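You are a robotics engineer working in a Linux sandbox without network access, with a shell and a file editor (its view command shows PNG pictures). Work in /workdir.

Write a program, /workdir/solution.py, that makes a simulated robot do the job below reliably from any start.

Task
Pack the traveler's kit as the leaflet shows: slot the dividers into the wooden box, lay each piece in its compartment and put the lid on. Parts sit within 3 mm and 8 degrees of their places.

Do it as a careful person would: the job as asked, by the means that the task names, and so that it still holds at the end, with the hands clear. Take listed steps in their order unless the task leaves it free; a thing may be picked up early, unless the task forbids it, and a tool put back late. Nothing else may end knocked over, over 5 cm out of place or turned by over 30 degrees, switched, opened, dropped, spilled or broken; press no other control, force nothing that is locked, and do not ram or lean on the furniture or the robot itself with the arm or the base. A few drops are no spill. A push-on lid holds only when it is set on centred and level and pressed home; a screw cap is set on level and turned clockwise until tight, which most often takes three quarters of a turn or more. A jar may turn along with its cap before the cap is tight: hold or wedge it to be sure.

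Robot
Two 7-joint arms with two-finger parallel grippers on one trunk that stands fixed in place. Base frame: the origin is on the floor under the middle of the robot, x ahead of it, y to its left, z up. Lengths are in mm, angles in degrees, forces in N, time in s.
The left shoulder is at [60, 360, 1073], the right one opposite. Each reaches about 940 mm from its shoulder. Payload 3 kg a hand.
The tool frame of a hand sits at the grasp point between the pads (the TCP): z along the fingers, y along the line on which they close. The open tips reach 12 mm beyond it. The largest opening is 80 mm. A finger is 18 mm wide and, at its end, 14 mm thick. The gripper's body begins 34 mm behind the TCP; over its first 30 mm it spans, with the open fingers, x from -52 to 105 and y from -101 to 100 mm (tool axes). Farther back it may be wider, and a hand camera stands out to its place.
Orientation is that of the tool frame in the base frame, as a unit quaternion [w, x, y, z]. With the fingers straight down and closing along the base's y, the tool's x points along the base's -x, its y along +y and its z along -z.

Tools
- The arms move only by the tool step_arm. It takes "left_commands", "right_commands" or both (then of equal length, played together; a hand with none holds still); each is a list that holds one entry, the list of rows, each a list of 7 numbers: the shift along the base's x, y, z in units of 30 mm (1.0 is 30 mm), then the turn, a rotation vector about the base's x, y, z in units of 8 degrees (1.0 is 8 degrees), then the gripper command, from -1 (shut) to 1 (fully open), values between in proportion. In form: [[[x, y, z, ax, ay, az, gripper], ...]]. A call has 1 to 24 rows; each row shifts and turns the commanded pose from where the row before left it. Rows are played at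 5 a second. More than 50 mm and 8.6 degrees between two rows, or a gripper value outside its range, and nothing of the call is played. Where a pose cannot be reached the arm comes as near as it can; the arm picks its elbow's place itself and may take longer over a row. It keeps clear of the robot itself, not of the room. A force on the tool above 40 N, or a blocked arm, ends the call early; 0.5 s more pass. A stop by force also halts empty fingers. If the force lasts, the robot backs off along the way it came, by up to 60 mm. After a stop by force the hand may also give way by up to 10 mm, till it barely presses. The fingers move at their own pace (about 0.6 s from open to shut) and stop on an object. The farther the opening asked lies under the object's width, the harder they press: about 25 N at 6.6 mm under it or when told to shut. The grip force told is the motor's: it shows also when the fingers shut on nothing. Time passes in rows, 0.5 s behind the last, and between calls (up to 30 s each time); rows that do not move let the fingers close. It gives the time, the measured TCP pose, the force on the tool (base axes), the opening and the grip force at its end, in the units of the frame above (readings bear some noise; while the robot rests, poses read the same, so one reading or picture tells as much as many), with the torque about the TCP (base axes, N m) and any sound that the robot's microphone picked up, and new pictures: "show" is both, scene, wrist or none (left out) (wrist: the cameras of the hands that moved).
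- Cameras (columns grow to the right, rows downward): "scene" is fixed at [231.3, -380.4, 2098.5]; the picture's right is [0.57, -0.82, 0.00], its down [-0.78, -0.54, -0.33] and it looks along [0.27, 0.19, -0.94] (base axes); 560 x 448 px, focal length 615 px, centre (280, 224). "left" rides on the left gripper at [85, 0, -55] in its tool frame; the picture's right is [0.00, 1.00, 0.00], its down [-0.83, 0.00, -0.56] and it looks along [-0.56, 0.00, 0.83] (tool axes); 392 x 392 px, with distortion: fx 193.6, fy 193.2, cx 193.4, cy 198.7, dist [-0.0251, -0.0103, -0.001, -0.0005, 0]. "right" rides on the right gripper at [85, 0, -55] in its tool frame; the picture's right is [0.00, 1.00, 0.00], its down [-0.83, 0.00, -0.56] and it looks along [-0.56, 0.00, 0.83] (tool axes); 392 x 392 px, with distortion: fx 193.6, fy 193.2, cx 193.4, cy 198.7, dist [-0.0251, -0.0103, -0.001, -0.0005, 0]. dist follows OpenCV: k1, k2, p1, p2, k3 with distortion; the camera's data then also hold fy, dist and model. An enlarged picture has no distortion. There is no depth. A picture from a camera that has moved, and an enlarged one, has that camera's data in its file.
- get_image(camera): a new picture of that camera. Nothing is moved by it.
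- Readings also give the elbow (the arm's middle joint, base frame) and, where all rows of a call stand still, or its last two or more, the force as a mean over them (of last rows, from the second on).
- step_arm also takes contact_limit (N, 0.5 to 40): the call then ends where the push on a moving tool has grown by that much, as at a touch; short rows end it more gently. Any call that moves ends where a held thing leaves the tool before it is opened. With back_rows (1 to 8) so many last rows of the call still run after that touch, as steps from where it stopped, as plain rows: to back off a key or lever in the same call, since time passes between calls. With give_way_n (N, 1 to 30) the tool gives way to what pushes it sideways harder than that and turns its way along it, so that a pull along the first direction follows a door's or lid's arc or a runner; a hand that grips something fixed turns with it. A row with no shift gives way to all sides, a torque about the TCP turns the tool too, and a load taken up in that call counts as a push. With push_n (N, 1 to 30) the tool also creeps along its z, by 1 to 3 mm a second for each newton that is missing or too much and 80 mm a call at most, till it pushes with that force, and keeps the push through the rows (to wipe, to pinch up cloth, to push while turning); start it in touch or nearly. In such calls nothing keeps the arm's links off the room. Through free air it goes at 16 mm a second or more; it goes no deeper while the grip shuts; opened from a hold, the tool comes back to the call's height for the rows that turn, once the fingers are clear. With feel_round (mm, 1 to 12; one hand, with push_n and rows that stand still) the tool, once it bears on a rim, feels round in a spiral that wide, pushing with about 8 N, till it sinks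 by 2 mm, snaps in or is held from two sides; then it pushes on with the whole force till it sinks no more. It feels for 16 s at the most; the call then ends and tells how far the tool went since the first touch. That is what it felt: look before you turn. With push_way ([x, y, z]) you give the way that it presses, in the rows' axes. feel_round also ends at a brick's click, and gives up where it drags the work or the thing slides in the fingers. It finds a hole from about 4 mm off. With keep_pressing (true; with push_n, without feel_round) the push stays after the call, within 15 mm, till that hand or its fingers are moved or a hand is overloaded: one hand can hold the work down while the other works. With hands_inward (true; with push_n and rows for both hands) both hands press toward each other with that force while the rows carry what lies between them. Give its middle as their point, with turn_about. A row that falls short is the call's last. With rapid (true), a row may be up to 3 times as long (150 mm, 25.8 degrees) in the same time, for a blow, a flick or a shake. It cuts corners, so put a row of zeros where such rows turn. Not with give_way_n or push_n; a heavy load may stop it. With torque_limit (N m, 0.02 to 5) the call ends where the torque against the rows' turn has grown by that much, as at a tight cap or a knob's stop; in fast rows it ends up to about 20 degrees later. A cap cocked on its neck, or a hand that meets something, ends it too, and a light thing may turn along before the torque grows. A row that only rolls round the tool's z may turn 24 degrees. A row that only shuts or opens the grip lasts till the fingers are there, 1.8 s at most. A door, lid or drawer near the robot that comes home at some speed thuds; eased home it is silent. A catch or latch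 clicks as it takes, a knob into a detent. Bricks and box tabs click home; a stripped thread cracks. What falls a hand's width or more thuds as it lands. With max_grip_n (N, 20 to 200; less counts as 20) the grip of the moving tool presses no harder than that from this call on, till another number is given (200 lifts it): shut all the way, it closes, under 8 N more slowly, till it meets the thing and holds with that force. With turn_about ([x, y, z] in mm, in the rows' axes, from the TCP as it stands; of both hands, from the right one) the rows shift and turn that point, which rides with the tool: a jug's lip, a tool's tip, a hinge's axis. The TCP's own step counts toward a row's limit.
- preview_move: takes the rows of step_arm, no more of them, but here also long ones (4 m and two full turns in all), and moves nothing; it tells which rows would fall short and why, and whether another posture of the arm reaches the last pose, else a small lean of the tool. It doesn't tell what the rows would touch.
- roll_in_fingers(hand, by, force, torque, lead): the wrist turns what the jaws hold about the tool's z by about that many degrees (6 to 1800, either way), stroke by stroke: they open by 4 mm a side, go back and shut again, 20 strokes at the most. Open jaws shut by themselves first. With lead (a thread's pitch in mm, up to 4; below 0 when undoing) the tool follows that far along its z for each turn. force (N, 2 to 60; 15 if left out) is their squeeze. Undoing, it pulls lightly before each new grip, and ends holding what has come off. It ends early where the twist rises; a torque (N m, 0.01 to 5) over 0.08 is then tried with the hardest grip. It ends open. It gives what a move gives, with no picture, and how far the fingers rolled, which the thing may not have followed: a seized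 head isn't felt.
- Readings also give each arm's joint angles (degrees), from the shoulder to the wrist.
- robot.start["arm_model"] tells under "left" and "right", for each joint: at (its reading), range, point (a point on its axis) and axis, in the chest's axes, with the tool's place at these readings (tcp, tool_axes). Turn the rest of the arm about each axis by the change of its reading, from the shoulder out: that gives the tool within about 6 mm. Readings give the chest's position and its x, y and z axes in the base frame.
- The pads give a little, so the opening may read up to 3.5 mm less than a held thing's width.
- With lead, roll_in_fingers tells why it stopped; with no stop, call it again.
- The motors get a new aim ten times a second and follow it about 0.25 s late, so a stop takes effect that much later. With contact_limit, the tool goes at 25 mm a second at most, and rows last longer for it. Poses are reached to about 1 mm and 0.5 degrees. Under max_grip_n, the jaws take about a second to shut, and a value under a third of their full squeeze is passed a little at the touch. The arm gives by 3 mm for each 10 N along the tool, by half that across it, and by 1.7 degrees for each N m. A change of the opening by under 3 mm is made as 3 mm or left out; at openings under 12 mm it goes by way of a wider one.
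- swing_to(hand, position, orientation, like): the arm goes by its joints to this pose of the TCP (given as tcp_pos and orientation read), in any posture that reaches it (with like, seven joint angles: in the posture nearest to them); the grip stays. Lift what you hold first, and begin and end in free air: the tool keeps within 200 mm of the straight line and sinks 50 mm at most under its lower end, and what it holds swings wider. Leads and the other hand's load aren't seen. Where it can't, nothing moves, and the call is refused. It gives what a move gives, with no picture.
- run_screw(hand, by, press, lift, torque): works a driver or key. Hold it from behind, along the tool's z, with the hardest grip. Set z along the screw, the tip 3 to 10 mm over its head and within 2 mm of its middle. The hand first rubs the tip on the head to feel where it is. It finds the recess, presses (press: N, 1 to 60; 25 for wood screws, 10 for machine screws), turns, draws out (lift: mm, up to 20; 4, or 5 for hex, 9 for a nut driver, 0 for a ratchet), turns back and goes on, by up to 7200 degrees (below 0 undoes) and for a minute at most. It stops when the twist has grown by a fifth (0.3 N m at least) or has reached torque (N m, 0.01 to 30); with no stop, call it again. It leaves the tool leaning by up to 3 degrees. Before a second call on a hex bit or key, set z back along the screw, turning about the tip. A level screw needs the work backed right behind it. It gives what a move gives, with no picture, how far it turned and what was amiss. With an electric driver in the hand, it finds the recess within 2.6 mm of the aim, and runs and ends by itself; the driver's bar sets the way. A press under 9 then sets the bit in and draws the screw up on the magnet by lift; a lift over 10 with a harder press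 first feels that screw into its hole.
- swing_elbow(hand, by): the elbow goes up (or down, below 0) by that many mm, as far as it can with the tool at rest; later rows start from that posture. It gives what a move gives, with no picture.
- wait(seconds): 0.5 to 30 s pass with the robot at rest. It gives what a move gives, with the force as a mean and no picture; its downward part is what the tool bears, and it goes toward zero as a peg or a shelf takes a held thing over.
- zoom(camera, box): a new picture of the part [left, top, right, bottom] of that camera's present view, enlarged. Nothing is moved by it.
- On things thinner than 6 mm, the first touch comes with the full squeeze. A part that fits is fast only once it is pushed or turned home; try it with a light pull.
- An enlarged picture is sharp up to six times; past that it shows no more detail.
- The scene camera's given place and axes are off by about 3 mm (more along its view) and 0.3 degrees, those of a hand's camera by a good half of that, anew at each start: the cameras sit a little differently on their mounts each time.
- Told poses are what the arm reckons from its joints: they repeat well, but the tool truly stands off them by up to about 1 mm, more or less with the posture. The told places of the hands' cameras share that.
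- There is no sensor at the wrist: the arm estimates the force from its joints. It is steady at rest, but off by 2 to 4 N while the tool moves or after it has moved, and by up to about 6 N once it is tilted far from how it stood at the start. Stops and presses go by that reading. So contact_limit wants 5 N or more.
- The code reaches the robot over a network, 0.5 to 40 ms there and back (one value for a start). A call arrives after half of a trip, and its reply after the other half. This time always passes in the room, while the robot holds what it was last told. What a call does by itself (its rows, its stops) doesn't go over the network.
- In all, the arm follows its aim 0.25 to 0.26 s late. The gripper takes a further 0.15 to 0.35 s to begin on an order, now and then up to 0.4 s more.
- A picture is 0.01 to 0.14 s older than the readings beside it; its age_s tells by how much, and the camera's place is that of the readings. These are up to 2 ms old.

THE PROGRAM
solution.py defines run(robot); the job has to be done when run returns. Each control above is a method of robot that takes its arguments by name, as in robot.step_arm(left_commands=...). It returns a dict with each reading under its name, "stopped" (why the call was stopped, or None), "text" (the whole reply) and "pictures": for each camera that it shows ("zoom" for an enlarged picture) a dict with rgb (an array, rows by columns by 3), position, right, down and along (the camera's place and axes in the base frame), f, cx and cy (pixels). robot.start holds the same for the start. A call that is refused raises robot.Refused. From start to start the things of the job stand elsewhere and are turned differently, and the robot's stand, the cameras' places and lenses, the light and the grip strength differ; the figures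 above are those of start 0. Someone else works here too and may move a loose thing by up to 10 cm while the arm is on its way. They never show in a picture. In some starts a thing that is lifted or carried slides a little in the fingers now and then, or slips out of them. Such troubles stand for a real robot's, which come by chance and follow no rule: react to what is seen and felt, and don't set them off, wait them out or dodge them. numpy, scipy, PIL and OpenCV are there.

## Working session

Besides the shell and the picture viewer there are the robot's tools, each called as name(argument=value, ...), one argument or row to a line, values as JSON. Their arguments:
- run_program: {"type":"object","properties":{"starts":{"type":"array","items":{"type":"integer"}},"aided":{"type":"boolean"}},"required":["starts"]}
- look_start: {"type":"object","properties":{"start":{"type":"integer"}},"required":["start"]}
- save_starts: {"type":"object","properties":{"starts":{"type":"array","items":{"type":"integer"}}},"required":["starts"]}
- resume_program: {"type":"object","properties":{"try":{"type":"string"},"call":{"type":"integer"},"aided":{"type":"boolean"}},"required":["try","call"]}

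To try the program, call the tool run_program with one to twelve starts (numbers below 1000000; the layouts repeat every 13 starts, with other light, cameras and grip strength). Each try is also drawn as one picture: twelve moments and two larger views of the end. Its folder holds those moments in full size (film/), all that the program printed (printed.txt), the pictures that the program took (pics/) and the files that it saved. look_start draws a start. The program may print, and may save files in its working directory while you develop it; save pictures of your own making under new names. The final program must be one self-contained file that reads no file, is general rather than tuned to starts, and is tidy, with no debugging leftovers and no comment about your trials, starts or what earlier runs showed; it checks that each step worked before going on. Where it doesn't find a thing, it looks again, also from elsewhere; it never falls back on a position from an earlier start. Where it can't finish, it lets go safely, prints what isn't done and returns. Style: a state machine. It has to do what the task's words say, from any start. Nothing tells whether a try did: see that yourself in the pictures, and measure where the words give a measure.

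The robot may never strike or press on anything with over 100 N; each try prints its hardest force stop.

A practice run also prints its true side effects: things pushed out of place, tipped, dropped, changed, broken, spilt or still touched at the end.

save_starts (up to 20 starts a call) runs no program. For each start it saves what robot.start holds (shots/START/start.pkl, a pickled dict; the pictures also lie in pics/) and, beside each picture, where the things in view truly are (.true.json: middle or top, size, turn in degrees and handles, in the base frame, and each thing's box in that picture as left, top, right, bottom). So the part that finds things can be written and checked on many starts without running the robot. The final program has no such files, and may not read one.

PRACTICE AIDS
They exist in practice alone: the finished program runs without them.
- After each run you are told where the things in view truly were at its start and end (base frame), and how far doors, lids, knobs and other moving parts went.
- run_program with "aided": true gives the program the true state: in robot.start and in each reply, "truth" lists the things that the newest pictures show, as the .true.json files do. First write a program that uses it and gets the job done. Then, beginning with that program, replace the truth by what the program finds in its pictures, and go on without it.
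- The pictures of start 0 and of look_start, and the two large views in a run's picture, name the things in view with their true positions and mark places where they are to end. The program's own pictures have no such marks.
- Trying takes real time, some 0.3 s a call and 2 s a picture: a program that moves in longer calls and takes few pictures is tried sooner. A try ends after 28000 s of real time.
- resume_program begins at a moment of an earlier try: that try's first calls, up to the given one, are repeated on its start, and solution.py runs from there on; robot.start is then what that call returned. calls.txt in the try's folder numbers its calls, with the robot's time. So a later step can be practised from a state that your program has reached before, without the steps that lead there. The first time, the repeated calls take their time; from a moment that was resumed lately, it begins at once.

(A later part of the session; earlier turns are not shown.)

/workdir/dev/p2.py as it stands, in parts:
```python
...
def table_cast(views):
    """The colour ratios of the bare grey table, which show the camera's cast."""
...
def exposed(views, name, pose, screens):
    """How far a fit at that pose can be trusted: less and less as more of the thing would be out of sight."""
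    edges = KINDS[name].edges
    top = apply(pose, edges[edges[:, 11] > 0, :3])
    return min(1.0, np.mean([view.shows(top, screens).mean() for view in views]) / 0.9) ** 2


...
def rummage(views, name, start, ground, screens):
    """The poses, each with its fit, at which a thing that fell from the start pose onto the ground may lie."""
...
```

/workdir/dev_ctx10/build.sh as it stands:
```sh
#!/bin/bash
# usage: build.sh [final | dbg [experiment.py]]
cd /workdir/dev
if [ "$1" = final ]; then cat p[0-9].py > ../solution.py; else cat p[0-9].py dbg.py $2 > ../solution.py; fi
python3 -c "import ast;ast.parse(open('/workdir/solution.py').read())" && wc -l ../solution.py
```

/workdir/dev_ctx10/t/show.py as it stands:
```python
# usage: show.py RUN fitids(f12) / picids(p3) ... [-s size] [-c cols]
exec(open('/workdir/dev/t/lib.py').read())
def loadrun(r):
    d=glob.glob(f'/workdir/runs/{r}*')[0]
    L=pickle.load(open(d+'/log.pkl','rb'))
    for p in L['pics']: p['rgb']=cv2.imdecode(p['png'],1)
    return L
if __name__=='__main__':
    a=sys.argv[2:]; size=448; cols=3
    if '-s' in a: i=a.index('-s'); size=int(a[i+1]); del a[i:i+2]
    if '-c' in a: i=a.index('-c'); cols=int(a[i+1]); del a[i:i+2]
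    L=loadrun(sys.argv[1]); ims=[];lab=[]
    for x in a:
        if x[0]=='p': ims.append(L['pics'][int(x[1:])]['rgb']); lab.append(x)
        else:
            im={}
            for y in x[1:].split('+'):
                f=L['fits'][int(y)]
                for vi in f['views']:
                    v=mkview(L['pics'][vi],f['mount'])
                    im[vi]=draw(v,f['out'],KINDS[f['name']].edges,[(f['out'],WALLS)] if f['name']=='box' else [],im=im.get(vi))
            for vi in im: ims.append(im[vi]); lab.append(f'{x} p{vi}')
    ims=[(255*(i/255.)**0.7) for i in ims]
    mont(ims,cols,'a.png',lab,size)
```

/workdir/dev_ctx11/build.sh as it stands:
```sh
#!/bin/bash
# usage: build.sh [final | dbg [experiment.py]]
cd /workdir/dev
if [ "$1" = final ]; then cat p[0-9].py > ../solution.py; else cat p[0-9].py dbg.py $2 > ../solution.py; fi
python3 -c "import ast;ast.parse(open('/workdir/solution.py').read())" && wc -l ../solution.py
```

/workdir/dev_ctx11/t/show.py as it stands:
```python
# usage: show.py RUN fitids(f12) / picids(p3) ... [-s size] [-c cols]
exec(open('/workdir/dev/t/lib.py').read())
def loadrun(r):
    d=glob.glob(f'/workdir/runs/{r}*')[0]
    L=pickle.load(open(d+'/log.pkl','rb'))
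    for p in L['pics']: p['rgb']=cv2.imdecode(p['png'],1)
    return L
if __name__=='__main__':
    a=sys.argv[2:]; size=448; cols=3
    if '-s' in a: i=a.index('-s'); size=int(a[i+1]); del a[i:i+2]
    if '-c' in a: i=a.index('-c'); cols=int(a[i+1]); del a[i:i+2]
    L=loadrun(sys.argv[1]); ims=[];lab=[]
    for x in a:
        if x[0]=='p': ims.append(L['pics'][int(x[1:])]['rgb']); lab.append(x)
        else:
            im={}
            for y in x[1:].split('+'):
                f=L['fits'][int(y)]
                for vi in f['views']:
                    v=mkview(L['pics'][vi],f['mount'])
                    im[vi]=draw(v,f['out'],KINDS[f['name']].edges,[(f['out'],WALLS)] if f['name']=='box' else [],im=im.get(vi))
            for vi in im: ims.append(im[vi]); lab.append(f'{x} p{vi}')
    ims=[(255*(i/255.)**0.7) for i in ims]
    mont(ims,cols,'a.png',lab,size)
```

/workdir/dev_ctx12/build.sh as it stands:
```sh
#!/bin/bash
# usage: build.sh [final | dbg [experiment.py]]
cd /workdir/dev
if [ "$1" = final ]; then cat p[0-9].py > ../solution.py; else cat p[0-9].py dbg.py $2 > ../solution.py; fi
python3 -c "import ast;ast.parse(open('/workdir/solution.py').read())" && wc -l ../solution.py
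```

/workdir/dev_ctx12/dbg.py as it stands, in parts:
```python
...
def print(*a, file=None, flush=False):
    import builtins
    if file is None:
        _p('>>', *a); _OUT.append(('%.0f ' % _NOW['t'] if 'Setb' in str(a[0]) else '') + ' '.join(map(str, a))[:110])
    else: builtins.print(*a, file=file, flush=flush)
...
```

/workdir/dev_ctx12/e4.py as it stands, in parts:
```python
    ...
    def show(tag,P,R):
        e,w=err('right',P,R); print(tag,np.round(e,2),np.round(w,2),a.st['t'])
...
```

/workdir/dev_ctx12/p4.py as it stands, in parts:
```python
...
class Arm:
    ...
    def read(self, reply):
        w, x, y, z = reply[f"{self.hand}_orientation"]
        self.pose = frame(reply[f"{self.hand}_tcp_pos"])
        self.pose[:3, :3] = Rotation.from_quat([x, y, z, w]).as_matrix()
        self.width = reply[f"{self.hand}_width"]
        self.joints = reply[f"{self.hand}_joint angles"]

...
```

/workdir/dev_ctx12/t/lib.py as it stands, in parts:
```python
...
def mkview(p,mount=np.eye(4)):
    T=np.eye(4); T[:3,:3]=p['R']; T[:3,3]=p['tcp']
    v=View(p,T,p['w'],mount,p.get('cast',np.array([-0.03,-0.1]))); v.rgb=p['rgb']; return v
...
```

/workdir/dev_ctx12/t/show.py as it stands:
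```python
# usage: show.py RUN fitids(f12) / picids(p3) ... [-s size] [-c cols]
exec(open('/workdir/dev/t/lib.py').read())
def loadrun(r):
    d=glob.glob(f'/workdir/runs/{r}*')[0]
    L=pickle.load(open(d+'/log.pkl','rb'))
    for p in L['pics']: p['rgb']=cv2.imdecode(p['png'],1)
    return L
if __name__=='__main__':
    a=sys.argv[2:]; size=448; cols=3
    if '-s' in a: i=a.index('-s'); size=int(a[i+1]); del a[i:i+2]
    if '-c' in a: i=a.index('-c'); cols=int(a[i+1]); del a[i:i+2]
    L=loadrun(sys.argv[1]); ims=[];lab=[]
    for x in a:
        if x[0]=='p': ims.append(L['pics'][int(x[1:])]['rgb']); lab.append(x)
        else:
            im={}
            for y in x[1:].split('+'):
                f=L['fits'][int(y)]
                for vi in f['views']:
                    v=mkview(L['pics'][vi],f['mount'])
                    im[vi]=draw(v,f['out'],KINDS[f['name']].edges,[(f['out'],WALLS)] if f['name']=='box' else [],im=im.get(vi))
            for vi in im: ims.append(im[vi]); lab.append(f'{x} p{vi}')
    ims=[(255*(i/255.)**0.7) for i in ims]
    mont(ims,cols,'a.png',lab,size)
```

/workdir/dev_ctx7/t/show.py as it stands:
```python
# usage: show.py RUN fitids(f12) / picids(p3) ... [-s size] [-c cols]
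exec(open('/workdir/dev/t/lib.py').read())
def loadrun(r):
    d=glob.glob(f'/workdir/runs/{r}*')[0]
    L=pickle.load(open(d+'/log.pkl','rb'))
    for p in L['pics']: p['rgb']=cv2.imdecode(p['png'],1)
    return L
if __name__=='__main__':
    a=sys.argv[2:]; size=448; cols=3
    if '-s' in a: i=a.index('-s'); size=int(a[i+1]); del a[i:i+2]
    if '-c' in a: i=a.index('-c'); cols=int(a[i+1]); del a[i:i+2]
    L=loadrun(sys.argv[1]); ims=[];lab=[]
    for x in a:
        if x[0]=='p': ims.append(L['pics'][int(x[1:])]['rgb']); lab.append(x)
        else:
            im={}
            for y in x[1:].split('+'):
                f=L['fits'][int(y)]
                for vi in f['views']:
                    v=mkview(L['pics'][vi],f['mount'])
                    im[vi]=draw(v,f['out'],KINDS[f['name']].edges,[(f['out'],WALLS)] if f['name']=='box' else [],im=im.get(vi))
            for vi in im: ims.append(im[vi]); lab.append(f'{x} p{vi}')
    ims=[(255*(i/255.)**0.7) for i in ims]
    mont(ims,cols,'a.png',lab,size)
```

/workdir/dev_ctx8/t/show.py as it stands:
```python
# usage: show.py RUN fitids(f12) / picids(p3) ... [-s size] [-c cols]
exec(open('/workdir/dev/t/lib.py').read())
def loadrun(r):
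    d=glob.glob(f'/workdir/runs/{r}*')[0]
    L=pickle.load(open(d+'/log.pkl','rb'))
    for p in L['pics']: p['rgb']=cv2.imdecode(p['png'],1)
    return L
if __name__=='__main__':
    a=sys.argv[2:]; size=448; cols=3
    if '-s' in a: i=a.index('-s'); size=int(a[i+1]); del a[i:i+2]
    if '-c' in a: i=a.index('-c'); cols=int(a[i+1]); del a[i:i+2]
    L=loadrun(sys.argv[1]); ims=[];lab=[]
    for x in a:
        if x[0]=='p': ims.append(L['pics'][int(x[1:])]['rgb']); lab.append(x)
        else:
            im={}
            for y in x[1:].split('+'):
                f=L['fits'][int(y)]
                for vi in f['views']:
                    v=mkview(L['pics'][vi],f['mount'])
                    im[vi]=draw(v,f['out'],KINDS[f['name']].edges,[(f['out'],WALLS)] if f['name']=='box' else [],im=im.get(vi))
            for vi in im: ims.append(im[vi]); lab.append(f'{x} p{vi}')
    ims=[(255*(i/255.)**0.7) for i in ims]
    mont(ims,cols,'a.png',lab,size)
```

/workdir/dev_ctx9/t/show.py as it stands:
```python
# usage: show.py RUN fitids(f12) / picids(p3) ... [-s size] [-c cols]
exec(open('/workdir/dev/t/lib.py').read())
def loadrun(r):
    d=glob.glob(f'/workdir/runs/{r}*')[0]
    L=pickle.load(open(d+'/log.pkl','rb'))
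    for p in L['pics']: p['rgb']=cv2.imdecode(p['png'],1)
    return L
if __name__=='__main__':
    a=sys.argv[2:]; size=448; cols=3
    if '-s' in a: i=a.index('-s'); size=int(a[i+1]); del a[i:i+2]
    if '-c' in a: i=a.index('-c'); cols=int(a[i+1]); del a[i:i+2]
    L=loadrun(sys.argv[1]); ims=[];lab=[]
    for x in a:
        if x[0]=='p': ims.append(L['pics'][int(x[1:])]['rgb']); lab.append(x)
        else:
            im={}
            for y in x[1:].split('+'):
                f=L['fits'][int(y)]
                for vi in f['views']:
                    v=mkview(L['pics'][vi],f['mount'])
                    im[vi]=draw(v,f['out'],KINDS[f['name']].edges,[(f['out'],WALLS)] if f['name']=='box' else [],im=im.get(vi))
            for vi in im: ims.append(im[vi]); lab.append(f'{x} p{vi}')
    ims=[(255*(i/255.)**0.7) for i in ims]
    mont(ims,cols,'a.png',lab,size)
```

```bash
cd /workdir; sed -n 112,125p dev/p1.py; grep -n "LIP" dev/p1.py | head -3; for r in runs/05[3-8]_*; do awk '/STATE verify_lid/{f=1} f&&/fit[0-9]+ lid/{print FILENAME, $0; f=0}' $r/log.txt | cut -c1-150; done; sed -n 199,215p runs/056_start137/log.txt | cut -c1-200
```

```text
KINDS = {
    "box": Kind((237, 147, RIM),
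                np.vstack([rim(oblong(237, 147), RIM, 4), rim(oblong(225, 135), RIM, 4, side=-1),
                           rim(oblong(225, 135), FLOOR, 7, side=-1, face=-1), rim(oblong(237, 147), 0, 7, face=-1)]),
                20, [(oblong(275, 185), "red", -1), (oblong(222, 132), "red", 1.4)],
                blocks=[*WALLS, *RIBS, block(237, 147, FLOOR)],
                marks=[grid(span(x - 8, x + 8, 0.5), [y], [RIB_TOP]) for x in CROSS_SLOTS for y in (-64.5, 64.5)]),
    "lid": Kind((237, 147, 11), np.vstack([rim(oblong(237, 147), 11, 4), rim(oblong(214, 124), 11, 4)]),
                11, [(oblong(262, 172), "wood", -0.5), (oblong(237, 147), "wood", 1), (oblong(214, 124), "wood", -0.5),
                     (oblong(214, 124), "white", 0.5)],
                blocks=[block(237, 147, 11), block(KNOB, KNOB, KNOB_TOP)]),
    "divider rest": Kind((110, 100, 12),
                         np.vstack([rim(oblong(110, 100), 4, 3), rim(oblong(12, 100, -40), 12, 3),
                                    rim(oblong(12, 100, 40), 12, 3)]),
104:FLOOR, RIB_TOP, RIM, LIP = 5.0, 26.0, 40.0, 6.0
159:    "lid": frame((0, 0, RIM - LIP)),
runs/053_start137/log.txt 1032.8   fit260 lid v[215] q0.84 [ 767.6 -128.7  774.2] 106.4/0.4 moved [-0.8 -1.3  0.2] -0.2 err [  0.6  -0.7 -10.3] -179.6
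runs/053_start143/log.txt  770.6   fit159 lid v[133] q0.91 [ 742.6 -123.9  774.5] 91.2/0.4 moved [-0.3 -1.8  0.5] 0.1 err [  0.6   0.  -10. ] -179.8 t
runs/053_start148/log.txt  798.9   fit174 lid v[143] q0.94 [ 751.8 -149.1  774. ] 87.6/0.3 moved [-0.3 -1.2  0. ] 0.1 err [  0.8  -0.2 -10.5] 179.6 ti
runs/053_start157/log.txt  900.3   fit179 lid v[146] q0.96 [704.  -63.5 773.8] 143.2/0.1 moved [-0.5 -0.2 -0.2] -0.2 err [  0.    0.5 -10.7] -179.8 ti
runs/053_start164/log.txt  800.7   fit153 lid v[135] q0.76 [ 762.  -137.6  774.4] 95.7/0.2 moved [-0.4  0.1  0.4] 0.2 err [ -1.    0.4 -10.1] 179.7 ti
runs/053_start167/log.txt  762.4   fit142 lid v[126] q0.94 [ 762.2 -144.5  773.8] 89.5/0.3 moved [ 0.2 -1.  -0.2] 0.2 err [  1.2   0.5 -10.7] -179.5 t
runs/053_start171/log.txt  697.9   fit146 lid v[128] q0.92 [ 744.6 -138.7  774.4] 90.3/0.4 moved [-1.2 -1.1  0.4] 0.1 err [ -0.4   0.3 -10.1] -179.7 t
runs/053_start179/log.txt  743.7   fit144 lid v[128] q0.90 [ 711.5 -165.2  773.9] 86.3/0.6 moved [ 0.1 -1.4 -0.1] 0.0 err [  0.6  -0.2 -10.6] -179.7 t
runs/053_start191/log.txt  792.5   fit158 lid v[130] q0.84 [ 747.6 -120.6  774.3] 97.7/0.4 moved [-0.8 -1.   0.3] 0.1 err [  0.6   0.4 -10.2] 179.7 ti
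runs/053_start199/log.txt  697.2   fit144 lid v[125] q0.92 [ 745.6 -222.7  772.8] 88.8/0.4 moved [-1.8 -1.5 -1.2] 0.0 err [  1.6   0.3 -11.7] 179.8 ti
runs/053_start212/log.txt  705.7   fit145 lid v[127] q0.85 [ 740.3 -220.2  773. ] 89.7/0.4 moved [-0. -1. -1.] 0.3 err [  0.3   0.7 -11.5] 179.7 tilt 
runs/054_start137/log.txt  809.5   fit238 lid v[141] q0.85 [ 778.1 -126.3  774.1] 105.8/0.4 moved [-1.7 -1.9  0.1] 0.1 err [  1.1  -0.3 -10.4] 179.8 t
runs/054_start193/log.txt  835.5   fit249 lid v[143] q0.94 [ 753.1 -162.2  773.7] 79.5/0.4 moved [-0.2 -1.5 -0.3] 0.1 err [  1.1  -0.3 -10.8] -179.5 t
runs/054_start45/log.txt 1150.1   fit286 lid v[166] q0.97 [ 751.5 -197.   773.9] 79.8/0.3 moved [-2.1 -1.8 -0.1] -0.1 err [  1.5  -1.  -10.6] 179.8 ti
runs/054_start66/log.txt  884.7   fit246 lid v[145] q0.98 [691.5 -70.1 774.2] 122.8/0.4 moved [-0.2 -0.7  0.2] 0.2 err [  0.6   1.  -10.3] 179.8 tilt 
runs/054_start72/log.txt 1129.1   fit306 lid v[173] q0.87 [ 767.  -127.5  774.5] 105.9/0.3 moved [-2.  -0.9  0.5] 0.2 err [  0.   -1.5 -10. ] 179.9 ti
runs/055_start180/log.txt 1430.1   fit33 lid v[26] q0.92 [ 741.7 -123.9  774.1] 93.7/0.4 moved [-0.4 -1.3  0.1] 0.2 err [  0.8   0.  -10.4] 179.7 tilt
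runs/056_start137/log.txt 1079.6   fit37 lid v[28] q0.91 [ 777.1 -125.2  773.1] 105.8/0.3 moved [-0.3 -0.6 -0.9] -0.0 err [  0.1  -0.2 -11.4] 179.8 ti
runs/057_start45/log.txt 1310.5   fit37 lid v[24] q0.85 [ 750.5 -194.4  773.7] 79.8/0.5 moved [ 1.2 -0.6 -0.3] -0.3 err [ -0.6   0.6 -10.8] 179.8 tilt
runs/058_start66/log.txt 1137.1   fit45 lid v[32] q0.99 [692.3 -70.4 774. ] 122.4/0.4 moved [-1.1 -0.6  0. ] 0.0 err [  0.4   0.6 -10.5] -179.6 tilt 0
1016.1 STATE seek_lid lid
1017.9 #173 step_ r n6 [775.4, -124.7, 990.6] yaw 175.7 lean 15.5 w 79.9 F [-0.7, -0.7, 0.2] q [25, 34, -7, 87, -4, 46, -154, -267]   
1021.3 #174 step_ r n14 [784.3, -123.1, 990.0] yaw 93.3 lean 7.3 w 79.9 F [0.0, -1.6, 0.4] q [32, 41, -18, 74, 11, 60, -80, -243]   
1022.3 #175 swing r n0 [783.9, -123.0, 989.6] yaw 93.3 lean 7.5 w 79.9 F [0.0, -1.1, 0.1] q [23, 40, -6, 74, 1, 59, -75, -264]   
1025.4 #176 step_ r n13 [792.7, -122.1, 989.8] yaw 17.9 lean 0.2 w 79.9 F [-0.8, -0.1, 0.2] q [27, 49, -15, 57, 12, 75, -5, -249]   
1027.2 #179 step_ r n1 [776.1, -123.4, 989.9] yaw 18.1 lean 0.1 w 79.9 F [-1.1, 0.8, -0.2] q [28, 44, -16, 66, 11, 72, -5, -248]   
1028.2   rummage31 lid v[23, 24] q0.46 [ 776.9 -125.4  773. ] 105.8/0.1 moved [-0.8 -0.3 33. ] -0.1 err [ -0.1  -0.4 -11.5] 179.8 tilt 0
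1028.2 STATE choose lid
1028.2 STATE plan_packing lid
1028.2 STATE fetch lid
1043.7 #182 step_ r n14 [775.9, -124.5, 989.9] yaw 100.8 lean 8.4 w 40.0 F [0.1, -0.1, 0.5] q [22, 37, -5, 78, 0, 56, -82, -269]   
1046.8 #183 step_ r n13 [775.6, -126.0, 990.5] yaw 176.1 lean 16.0 w 40.0 F [-1.0, 0.3, 0.8] q [13, 34, 8, 87, -14, 46, -148, -295]   
1047.9 #184 swing r n0 [775.8, -125.0, 989.9] yaw 175.8 lean 15.9 w 40.0 F [-1.3, -0.8, 0.9] q [25, 34, -7, 87, -3, 45, -154, -267]   
1049.4 #185 step_ r n5 [775.8, -125.1, 838.4] yaw 175.8 lean 15.9 w 40.0 F [-1.1, -0.2, 0.9] q [25, 47, -7, 88, -3, 30, -153, -250]   
1050.4   fit32 lid v[25] q0.99 [ 776.5 -125.3  773. ] 105.9/0.1 moved [0.2 0.3 0. ] 0.1 err [ -0.4  -0.3 -11.5] 179.9 tilt 0
1051.9 #188 step_ r n2 [775.5, -125.0, 821.2] yaw 175.8 lean 15.9 w 37.1 F [-1.2, -0.5, 1.5] q [24, 49, -7, 88, -3, 29, -153, -248]   
1053.6 #189 step_ r n6 [775.6, -125.1, 803.0] yaw 175.8 lean 15.9 w 37.1 F [-0.6, -0.6, 1.3] q [24, 51, -6, 87, -3, 28, -152, -247] {'contact_limit': 10}  
```

```bash
cd /workdir; cat > dev/t/lidrum.py <<'E'
exec(open('/workdir/dev/t/show.py').read().split("\nif __name__")[0])
for r in ['056_start137','058_start66']:
    L=loadrun(r); cast=table_cast([mkview(p) for p in L['pics'][:3]])
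    for f in L['rum']:
        vs=[mkview(dict(L['pics'][v],cast=cast),f['mount']) for v in f['views']]
        tries=rummage(vs,'lid',f['start'],f['ground'].astype(np.float32),f['screens'])
        p,q=max(tries,key=lambda t:t[1]*exposed(vs,'lid',t[0],f['screens']))
        print(r,f['views'],round(q,2),round(exposed(vs,'lid',p,f['screens']),2),round(exposed(vs,'lid',p,[]),2),p[:3,3].round(1))
E
OMP_NUM_THREADS=1 python3 dev/t/lidrum.py
```

```text
056_start137 [10, 11] 0.94 1.0 1.0 [754.5  63.7 762.8]
056_start137 [13, 14] 0.88 1.0 1.0 [753.3 -72.5 779.1]
056_start137 [18, 19] 0.93 1.0 1.0 [ 765.5 -179.3  778.1]
056_start137 [23, 24] 0.89 1.0 1.0 [ 776.9 -125.4  773. ]
058_start66 [14, 15] 0.8 1.0 1.0 [755.1  65.1 766.6]
058_start66 [17, 18] 0.86 1.0 1.0 [721.4  48.1 770.6]
058_start66 [22, 23] 0.93 1.0 1.0 [667.5 -54.5 778.6]
058_start66 [27, 28] 0.95 1.0 1.0 [667.1 -53.9 778.9]
```

```bash
cd /workdir; cp -r dev dev_ctx13; dev/build.sh final; awk 'length>120' solution.py; grep -n -i "truth\|open(\|pickle\|debug\|trial\|start [0-9]\|earlier\|TODO" solution.py | grep -v "self.todo\|trials\|packer.todo" ; python3 -m pyflakes solution.py 2>&1 | head; sed -n 1,106p solution.py; cat dev/t/endchk.py
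```

```text
2282 ../solution.py
python3.13: No module named pyflakes
"""Packs the traveler's kit: dividers into the box, each piece into its compartment, lid on.

Lengths are in mm and angles in degrees. A pose is a 4 x 4 matrix in the base frame; a thing's
own frame lies in the middle of its underside, with x along its length.
"""
import copy
import itertools
from collections import Counter
from contextlib import suppress
from dataclasses import dataclass

import cv2
import numpy as np
from scipy.spatial.transform import Rotation

TABLE = 740.0
UP = np.array([0.0, 0.0, 1.0])


# --------------------------------------------------------------------------------- geometry

def frame(position=(0, 0, 0), yaw=0.0, pitch=0.0, roll=0.0):
    pose = np.eye(4)
    pose[:3, :3] = Rotation.from_euler("ZYX", [yaw, pitch, roll], degrees=True).as_matrix()
    pose[:3, 3] = position
    return pose


def shifted(pose, by):
    """The pose moved along the base's axes."""
    pose = pose.copy()
    pose[:3, 3] += by
    return pose


def apply(pose, points):
    return np.asarray(points, float) @ pose[:3, :3].T + pose[:3, 3]


def inverse(pose):
    return np.linalg.inv(pose)


def yaw_of(pose):
    return float(np.degrees(np.arctan2(pose[1, 0], pose[0, 0])))


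def laid_on(z, pose):
    """The pose made level, at that height."""
    return frame((*pose[:2, 3], z), yaw_of(pose))


def same_way(pose, other):
    """The pose, turned end for end if it then points more like the other."""
    return pose @ frame(yaw=180 * (pose[:3, 0] @ other[:3, 0] < 0))


def lean_of(pose):
    return float(np.degrees(np.arccos(np.clip(abs(pose[2, 2]), 0, 1))))


def wrap(angle, period=360.0):
    return (angle + period / 2) % period - period / 2


def heading(angle):
    angle = np.radians(angle)
    return np.stack([np.cos(angle), np.sin(angle), 0 * angle], -1)


def rotation_vector(matrix):
    return Rotation.from_matrix(matrix).as_rotvec(degrees=True)


def turn_from(start, end):
    """The rotation vector, in the base's axes, that leads from one pose to the other."""
    return rotation_vector(end[:3, :3] @ start[:3, :3].T)


def rotation_matrix(vector):
    return Rotation.from_rotvec(vector, degrees=True).as_matrix()


def unit(vectors):
    return vectors / np.maximum(np.linalg.norm(vectors, axis=-1, keepdims=True), 1e-9)


def grid(*axes):
    return np.stack(np.meshgrid(*axes, indexing="ij"), -1).reshape(-1, len(axes)).astype(float)


def span(low, high, step):
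    return np.linspace(low, high, int(np.ceil(abs(high - low) / step)) + 1)


def oblong(length, width, x=0.0, y=0.0):
    return np.array([[-1, -1], [1, -1], [1, 1], [-1, 1]]) * [length / 2, width / 2] + [x, y]


def disc(diameter, x=0.0, y=0.0):
    return heading(np.arange(0, 360, 7.5))[:, :2] * diameter / 2 + [x, y]


def at_height(outline, z):
    return np.column_stack([outline, np.full(len(outline), float(z))])

# usage: endchk.py < lines "start box:x,y,yaw name:x,y,z,yaw ..."
import sys,numpy as np
P={'long':(0,0,756),'s':None,'bee':(-79.5,34.5,753),'tree':(-79.5,-34.5,753),'teal':(-10.5,34.5,752),'stamp':(-10.5,-34.5,753),'pink':(69,34.5,753),'manila':(69,-34.5,752),'red':(-10.5,34.5,767),'key':(70.2,-33.5,762),'lid':(0,0,790)}
for l in sys.stdin:
    w=l.split()
    if not w: continue
    d=[(x.split(':')[0],[float(v) for v in x.split(':')[1].split(',')]) for x in w[1:]]
    bx,by,byaw=d[0][1]; c,s=np.cos(np.radians(byaw)),np.sin(np.radians(byaw)); out=[]; worst=0; wa=0
    for n,(x,y,z,yaw) in d[1:]:
        u,v=(x-bx)*c+(y-by)*s,(y-by)*c-(x-bx)*s
        t=P[n] or (min((-45,24),key=lambda a:abs(a-u)),0,756)
        e=np.linalg.norm([u-t[0],v-t[1],z-t[2]]); per=180 if n in('s','lid') else 360
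        a=0 if n in('teal','red') else abs((yaw-byaw-(90 if n=='s' else 0)+per/2)%per-per/2)
        out.append(f'{n} {e:.1f}/{a:.0f}'); worst=max(worst,e); wa=max(wa,a)
    print(w[0],f'worst {worst:.1f} mm {wa:.0f} deg |',' '.join(out),'| unlisted:',[n for n in P if n not in dict(d)])
```

```bash
cd /workdir; cat dev/p4.py
```

```text
# ----------------------------------------------------------------------------------- an arm

PICTURE = 392
ELBOW_LEAN = {"left": 0.0, "right": -8.0}
LEFT_UPRIGHT = (29, 17, 0, 110, 0, 53, 29)  # the joint angles of an easy posture with the fingers down
CARRY = TABLE + RIM + 24
TURN_STEP = 7.5
OUT_OF_REACH = "out of reach"


class Setback(Exception):
    """A step did not work; the job may still go on after a new look."""


class Arm:
    """One arm with its gripper and its camera."""

    def __init__(self, robot, hand):
        self.robot, self.hand = robot, hand
        self.lens = robot.start["pictures"][hand]
        self.mount, self.cast, self.calibrated = np.eye(4), np.zeros(2), False
        self.wall = -np.inf  # the y of the wall on the right, once it has been seen
        self.read(robot.start)
        self.aim, self.opening, self.aim_known, self.at_rest = self.pose, 80.0, True, True

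    def read(self, reply):
        w, x, y, z = reply[f"{self.hand}_orientation"]
        self.pose = frame(reply[f"{self.hand}_tcp_pos"])
        self.pose[:3, :3] = Rotation.from_quat([x, y, z, w]).as_matrix()
        self.width = reply[f"{self.hand}_width"]
        self.joints = reply[f"{self.hand}_joint angles"]

    def heed(self, reply):
        """Takes in the reply to a move, and returns why the move ended early, if it did."""
        self.read(reply)
        self.at_rest = False
        reason = reply["stopped"] or (OUT_OF_REACH if OUT_OF_REACH in reply["text"] else None)
        if reason:
            self.aim, self.aim_known = self.pose, False
            if "left the tool" in reason:
                raise Setback("the held thing slipped out of the fingers")
        return reason

    def play(self, poses, **options):
        """Leads the tool through the poses, and returns why it was stopped, if it was."""
        rows = []
        for a, b in zip([self.aim, *poses], poses):
            shift = b[:3, 3] - a[:3, 3]
            parts = int(np.linalg.norm(shift) / 49) + 1
            rows += [[*shift / 30 / parts, *turn_from(a, b) / 8 / parts, self.opening / 40 - 1]] * parts
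        for first in range(0, len(rows), 24):
            commands = {f"{self.hand}_commands": [np.round(rows[first:first + 24], 5).tolist()]}
            stopped = self.heed(self.robot.step_arm(**commands, **options))
            if stopped:
                return stopped
        self.aim = poses[-1]
        return None

    def path(self, goal, step, turn):
        """Poses on the straight way to the goal that keep the last joint within its range."""
        start, hand = self.aim, self.hand
        twist = bearing(hand, goal[:3, 3]) - winding(hand, goal) - bearing(hand, start[:3, 3]) + winding(hand, start)
        first, last = swing_of(start), swing_of(goal)
        turned_back = rotation_matrix(-twist * UP) @ last
        carried = np.linalg.norm(turned_back - first) < np.linalg.norm(last - first) / 2  # keeps a load level
        lean = (turned_back if carried else last) - first
        way = goal[:3, 3] - start[:3, 3]
        count = int(np.ceil(1.25 * max(np.linalg.norm(way) / step, np.hypot(twist, np.linalg.norm(lean)) / turn, 0.1)))
        shares = np.linspace(0, 1, count + 1)[1:]
        poses = []
        for share in shares - 0.25 * np.sin(2 * np.pi * shares) / (2 * np.pi):
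            pose = upright(*start[:3, 3] + share * way, twist_of(start) + share * twist)
            swing = rotation_matrix(carried * share * twist * UP) @ (first + share * lean)
            pose[:3, :3] = rotation_matrix(swing) @ pose[:3, :3]
            poses.append(pose)
        return poses

    def in_bounds(self, tool):
        """The pose, drawn in till it lies well within reach and clear of the wall."""
        way = wrist_of(self.hand, tool)[0] - SHOULDERS[self.hand]
        excess = np.linalg.norm(way[:2]) - np.sqrt((UPPER_ARM + FOREARM - 6) ** 2 - way[2] ** 2)
        tool = shifted(tool, -max(excess, 0) * unit(way * [1, 1, 0]))
        return shifted(tool, (0, max(self.wall + 4 - apply(tool, hand_points(80))[:, 1].min(), 0), 0))

    def follow(self, poses):
        stopped = self.play(poses)
        miss = inverse(poses[-1]) @ self.pose
        if stopped == OUT_OF_REACH and np.linalg.norm([*miss[:3, 3], *rotation_vector(miss[:3, :3])]) < 3:
            return
        if stopped:
            raise Setback(f"the {self.hand} arm was stopped: {stopped}")

    def move(self, goal, step=40.0, turn=TURN_STEP):
        """A move through free air, straight unless a turn on the way would swing the hand out of bounds."""
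        poses = self.path(goal, step, turn)
        if np.linalg.norm(turn_from(self.aim, goal)) > 5:
            poses[:-1] = map(self.in_bounds, poses[:-1])
        self.follow(poses)
        if not self.aim_known:
            self.aim_known = True
            miss = self.pose[:3, 3] - self.aim[:3, 3]
            twist = turn_from(self.aim, self.pose)
            self.aim = shifted(self.aim, miss - miss.clip(-0.4, 0.4))
            self.aim[:3, :3] = rotation_matrix(twist - twist.clip(-0.3, 0.3)) @ self.aim[:3, :3]

    def touch(self, goal, force=8.0, step=4.0):
        """A slow straight move that ends where it meets something; returns how far short of the goal."""
        way = unit(goal[:3, 3] - self.aim[:3, 3])
        for _ in range(2):  # the force is only an estimate, so a touch counts once it is felt again
            if not self.play(self.path(goal, step, 2.0), contact_limit=force):
                break
            self.aim = shifted(goal, way * ((self.pose[:3, 3] - goal[:3, 3]) @ way))
        return float((goal[:3, 3] - self.pose[:3, 3]) @ way)

    def press(self, goal, force):
        """Presses down with that force, and keeps it up on the way to the goal."""
        poses = [self.aim] * 5 + self.path(goal, 4.0, 3.0) + [goal] * 2
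        if self.play(poses, push_n=force, push_way=[0, 0, -1]) == OUT_OF_REACH:  # which cuts such a call short
            self.play(self.path(shifted(goal, (self.pose[2, 3] - 1 - goal[2, 3]) * UP), 4.0, 3.0), contact_limit=20)
        self.aim, self.aim_known = self.pose, False

    def rise(self, by, step=20.0):
        self.move(shifted(self.aim, by * UP), step)

    def grip(self, opening, rows=1):
        self.opening = min(opening, 80.0)
        self.play([self.aim] * rows)
        return self.width

    def swing(self, goal, like):
        """Goes to the goal by the joints, into the posture most like these angles."""
        x, y, z, w = Rotation.from_matrix(goal[:3, :3]).as_quat()
        stopped = self.heed(self.robot.swing_to(hand=self.hand, position=goal[:3, 3].tolist(),
                                                orientation=[w, x, y, z], like=np.float64(like).tolist()))
        if stopped:
            raise Setback(f"the {self.hand} arm was stopped: {stopped}")
        self.aim = goal

    def roll(self, by):
        self.follow([self.aim @ frame(yaw=yaw) for yaw in span(0, by, TURN_STEP)[1:]])

    def tuck_elbow(self):
        """Turning the tool swings the elbow out sideways; this brings it back, leaning a little off the wall."""
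        change = ELBOW_LEAN[self.hand] - self.joints[2]
        if abs(change) > 9:
            with suppress(self.robot.Refused):
                self.swing(self.aim, self.joints + change * np.array([-0.8, 0, 1, 0, -0.8, 0, 0.4]))

    def travel(self, goal, step=40.0):
        """Goes up clear of everything, across and down to the goal; turns only well away from wall and leaflet."""
        if lean_of(self.aim) > 60:
            if self.aim[2, 1] > 0:
                self.roll(180)
            self.swing(upright(*self.aim[:3, 3], 0), LEFT_UPRIGHT)
        start = self.aim
        level = max(aloft(start)[2, 3], aloft(goal)[2, 3], min(start[2, 3], goal[2, 3]))
        stops = [shifted(pose, max(level - pose[2, 3], 0) * UP) for pose in (start, goal)]
        if np.linalg.norm(turn_from(start, goal)) > 12:
            inner = [eased(pose, EASY_LEAN if self.hand == "right" else 90) for pose in stops]
            for pose in inner:
                pose[:2, 3] = min(pose[0, 3], 810), max(pose[1, 3], self.wall + 200)
            stops[1:1] = inner
        for stop in stops:
            if not np.allclose(stop, self.aim, atol=1e-3):
                poses = self.path(stop, step, TURN_STEP)
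                for leg in np.array_split(poses, len(poses) // 14 + 1):
                    self.move(self.in_bounds(leg[-1]), step)
                    self.tuck_elbow()
        if not np.allclose(goal, self.aim, atol=1e-3):
            self.move(goal, step)

    def look(self, points=None, margin=0.15):
        """A picture enlarged so that the points just fit in, or the whole view."""
        low, side = np.zeros(2), PICTURE
        if points is not None:
            local = (apply(inverse(self.pose), points) - CAMERA_PLACE) @ CAMERA_AXES.T
            pixels = self.lens["f"] * local[:, :2] / np.maximum(local[:, 2:], 1) + [self.lens["cx"], self.lens["cy"]]
            pixels = pixels.clip(0, PICTURE)
            side = int(np.clip(np.ptp(pixels, axis=0).max() * (1 + 2 * margin), PICTURE / 6, PICTURE))
            low = ((pixels.min(0) + pixels.max(0) - side) / 2).clip(0, PICTURE - side)
        return self.zoom(*low, side)

    def zoom(self, left, top, side):
        if not self.at_rest:  # a picture is a little older than the readings beside it
            self.heed(self.robot.wait(seconds=0.5))
            self.at_rest = True
        box = [int(left), int(top), int(left) + side, int(top) + side]
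        picture = self.robot.zoom(camera=self.hand, box=box)["pictures"]["zoom"]
        return View(picture, self.pose, self.width, self.mount, self.cast)


def aloft(tool):
    """The pose raised, if need be, till the hand and what it may hold pass over the box."""
    lowest = min(apply(tool, hand_points(40))[:, 2].min() - 5, lowest_tip(tool) - 12)
    return shifted(tool, max(CARRY - lowest, 0) * UP)
```

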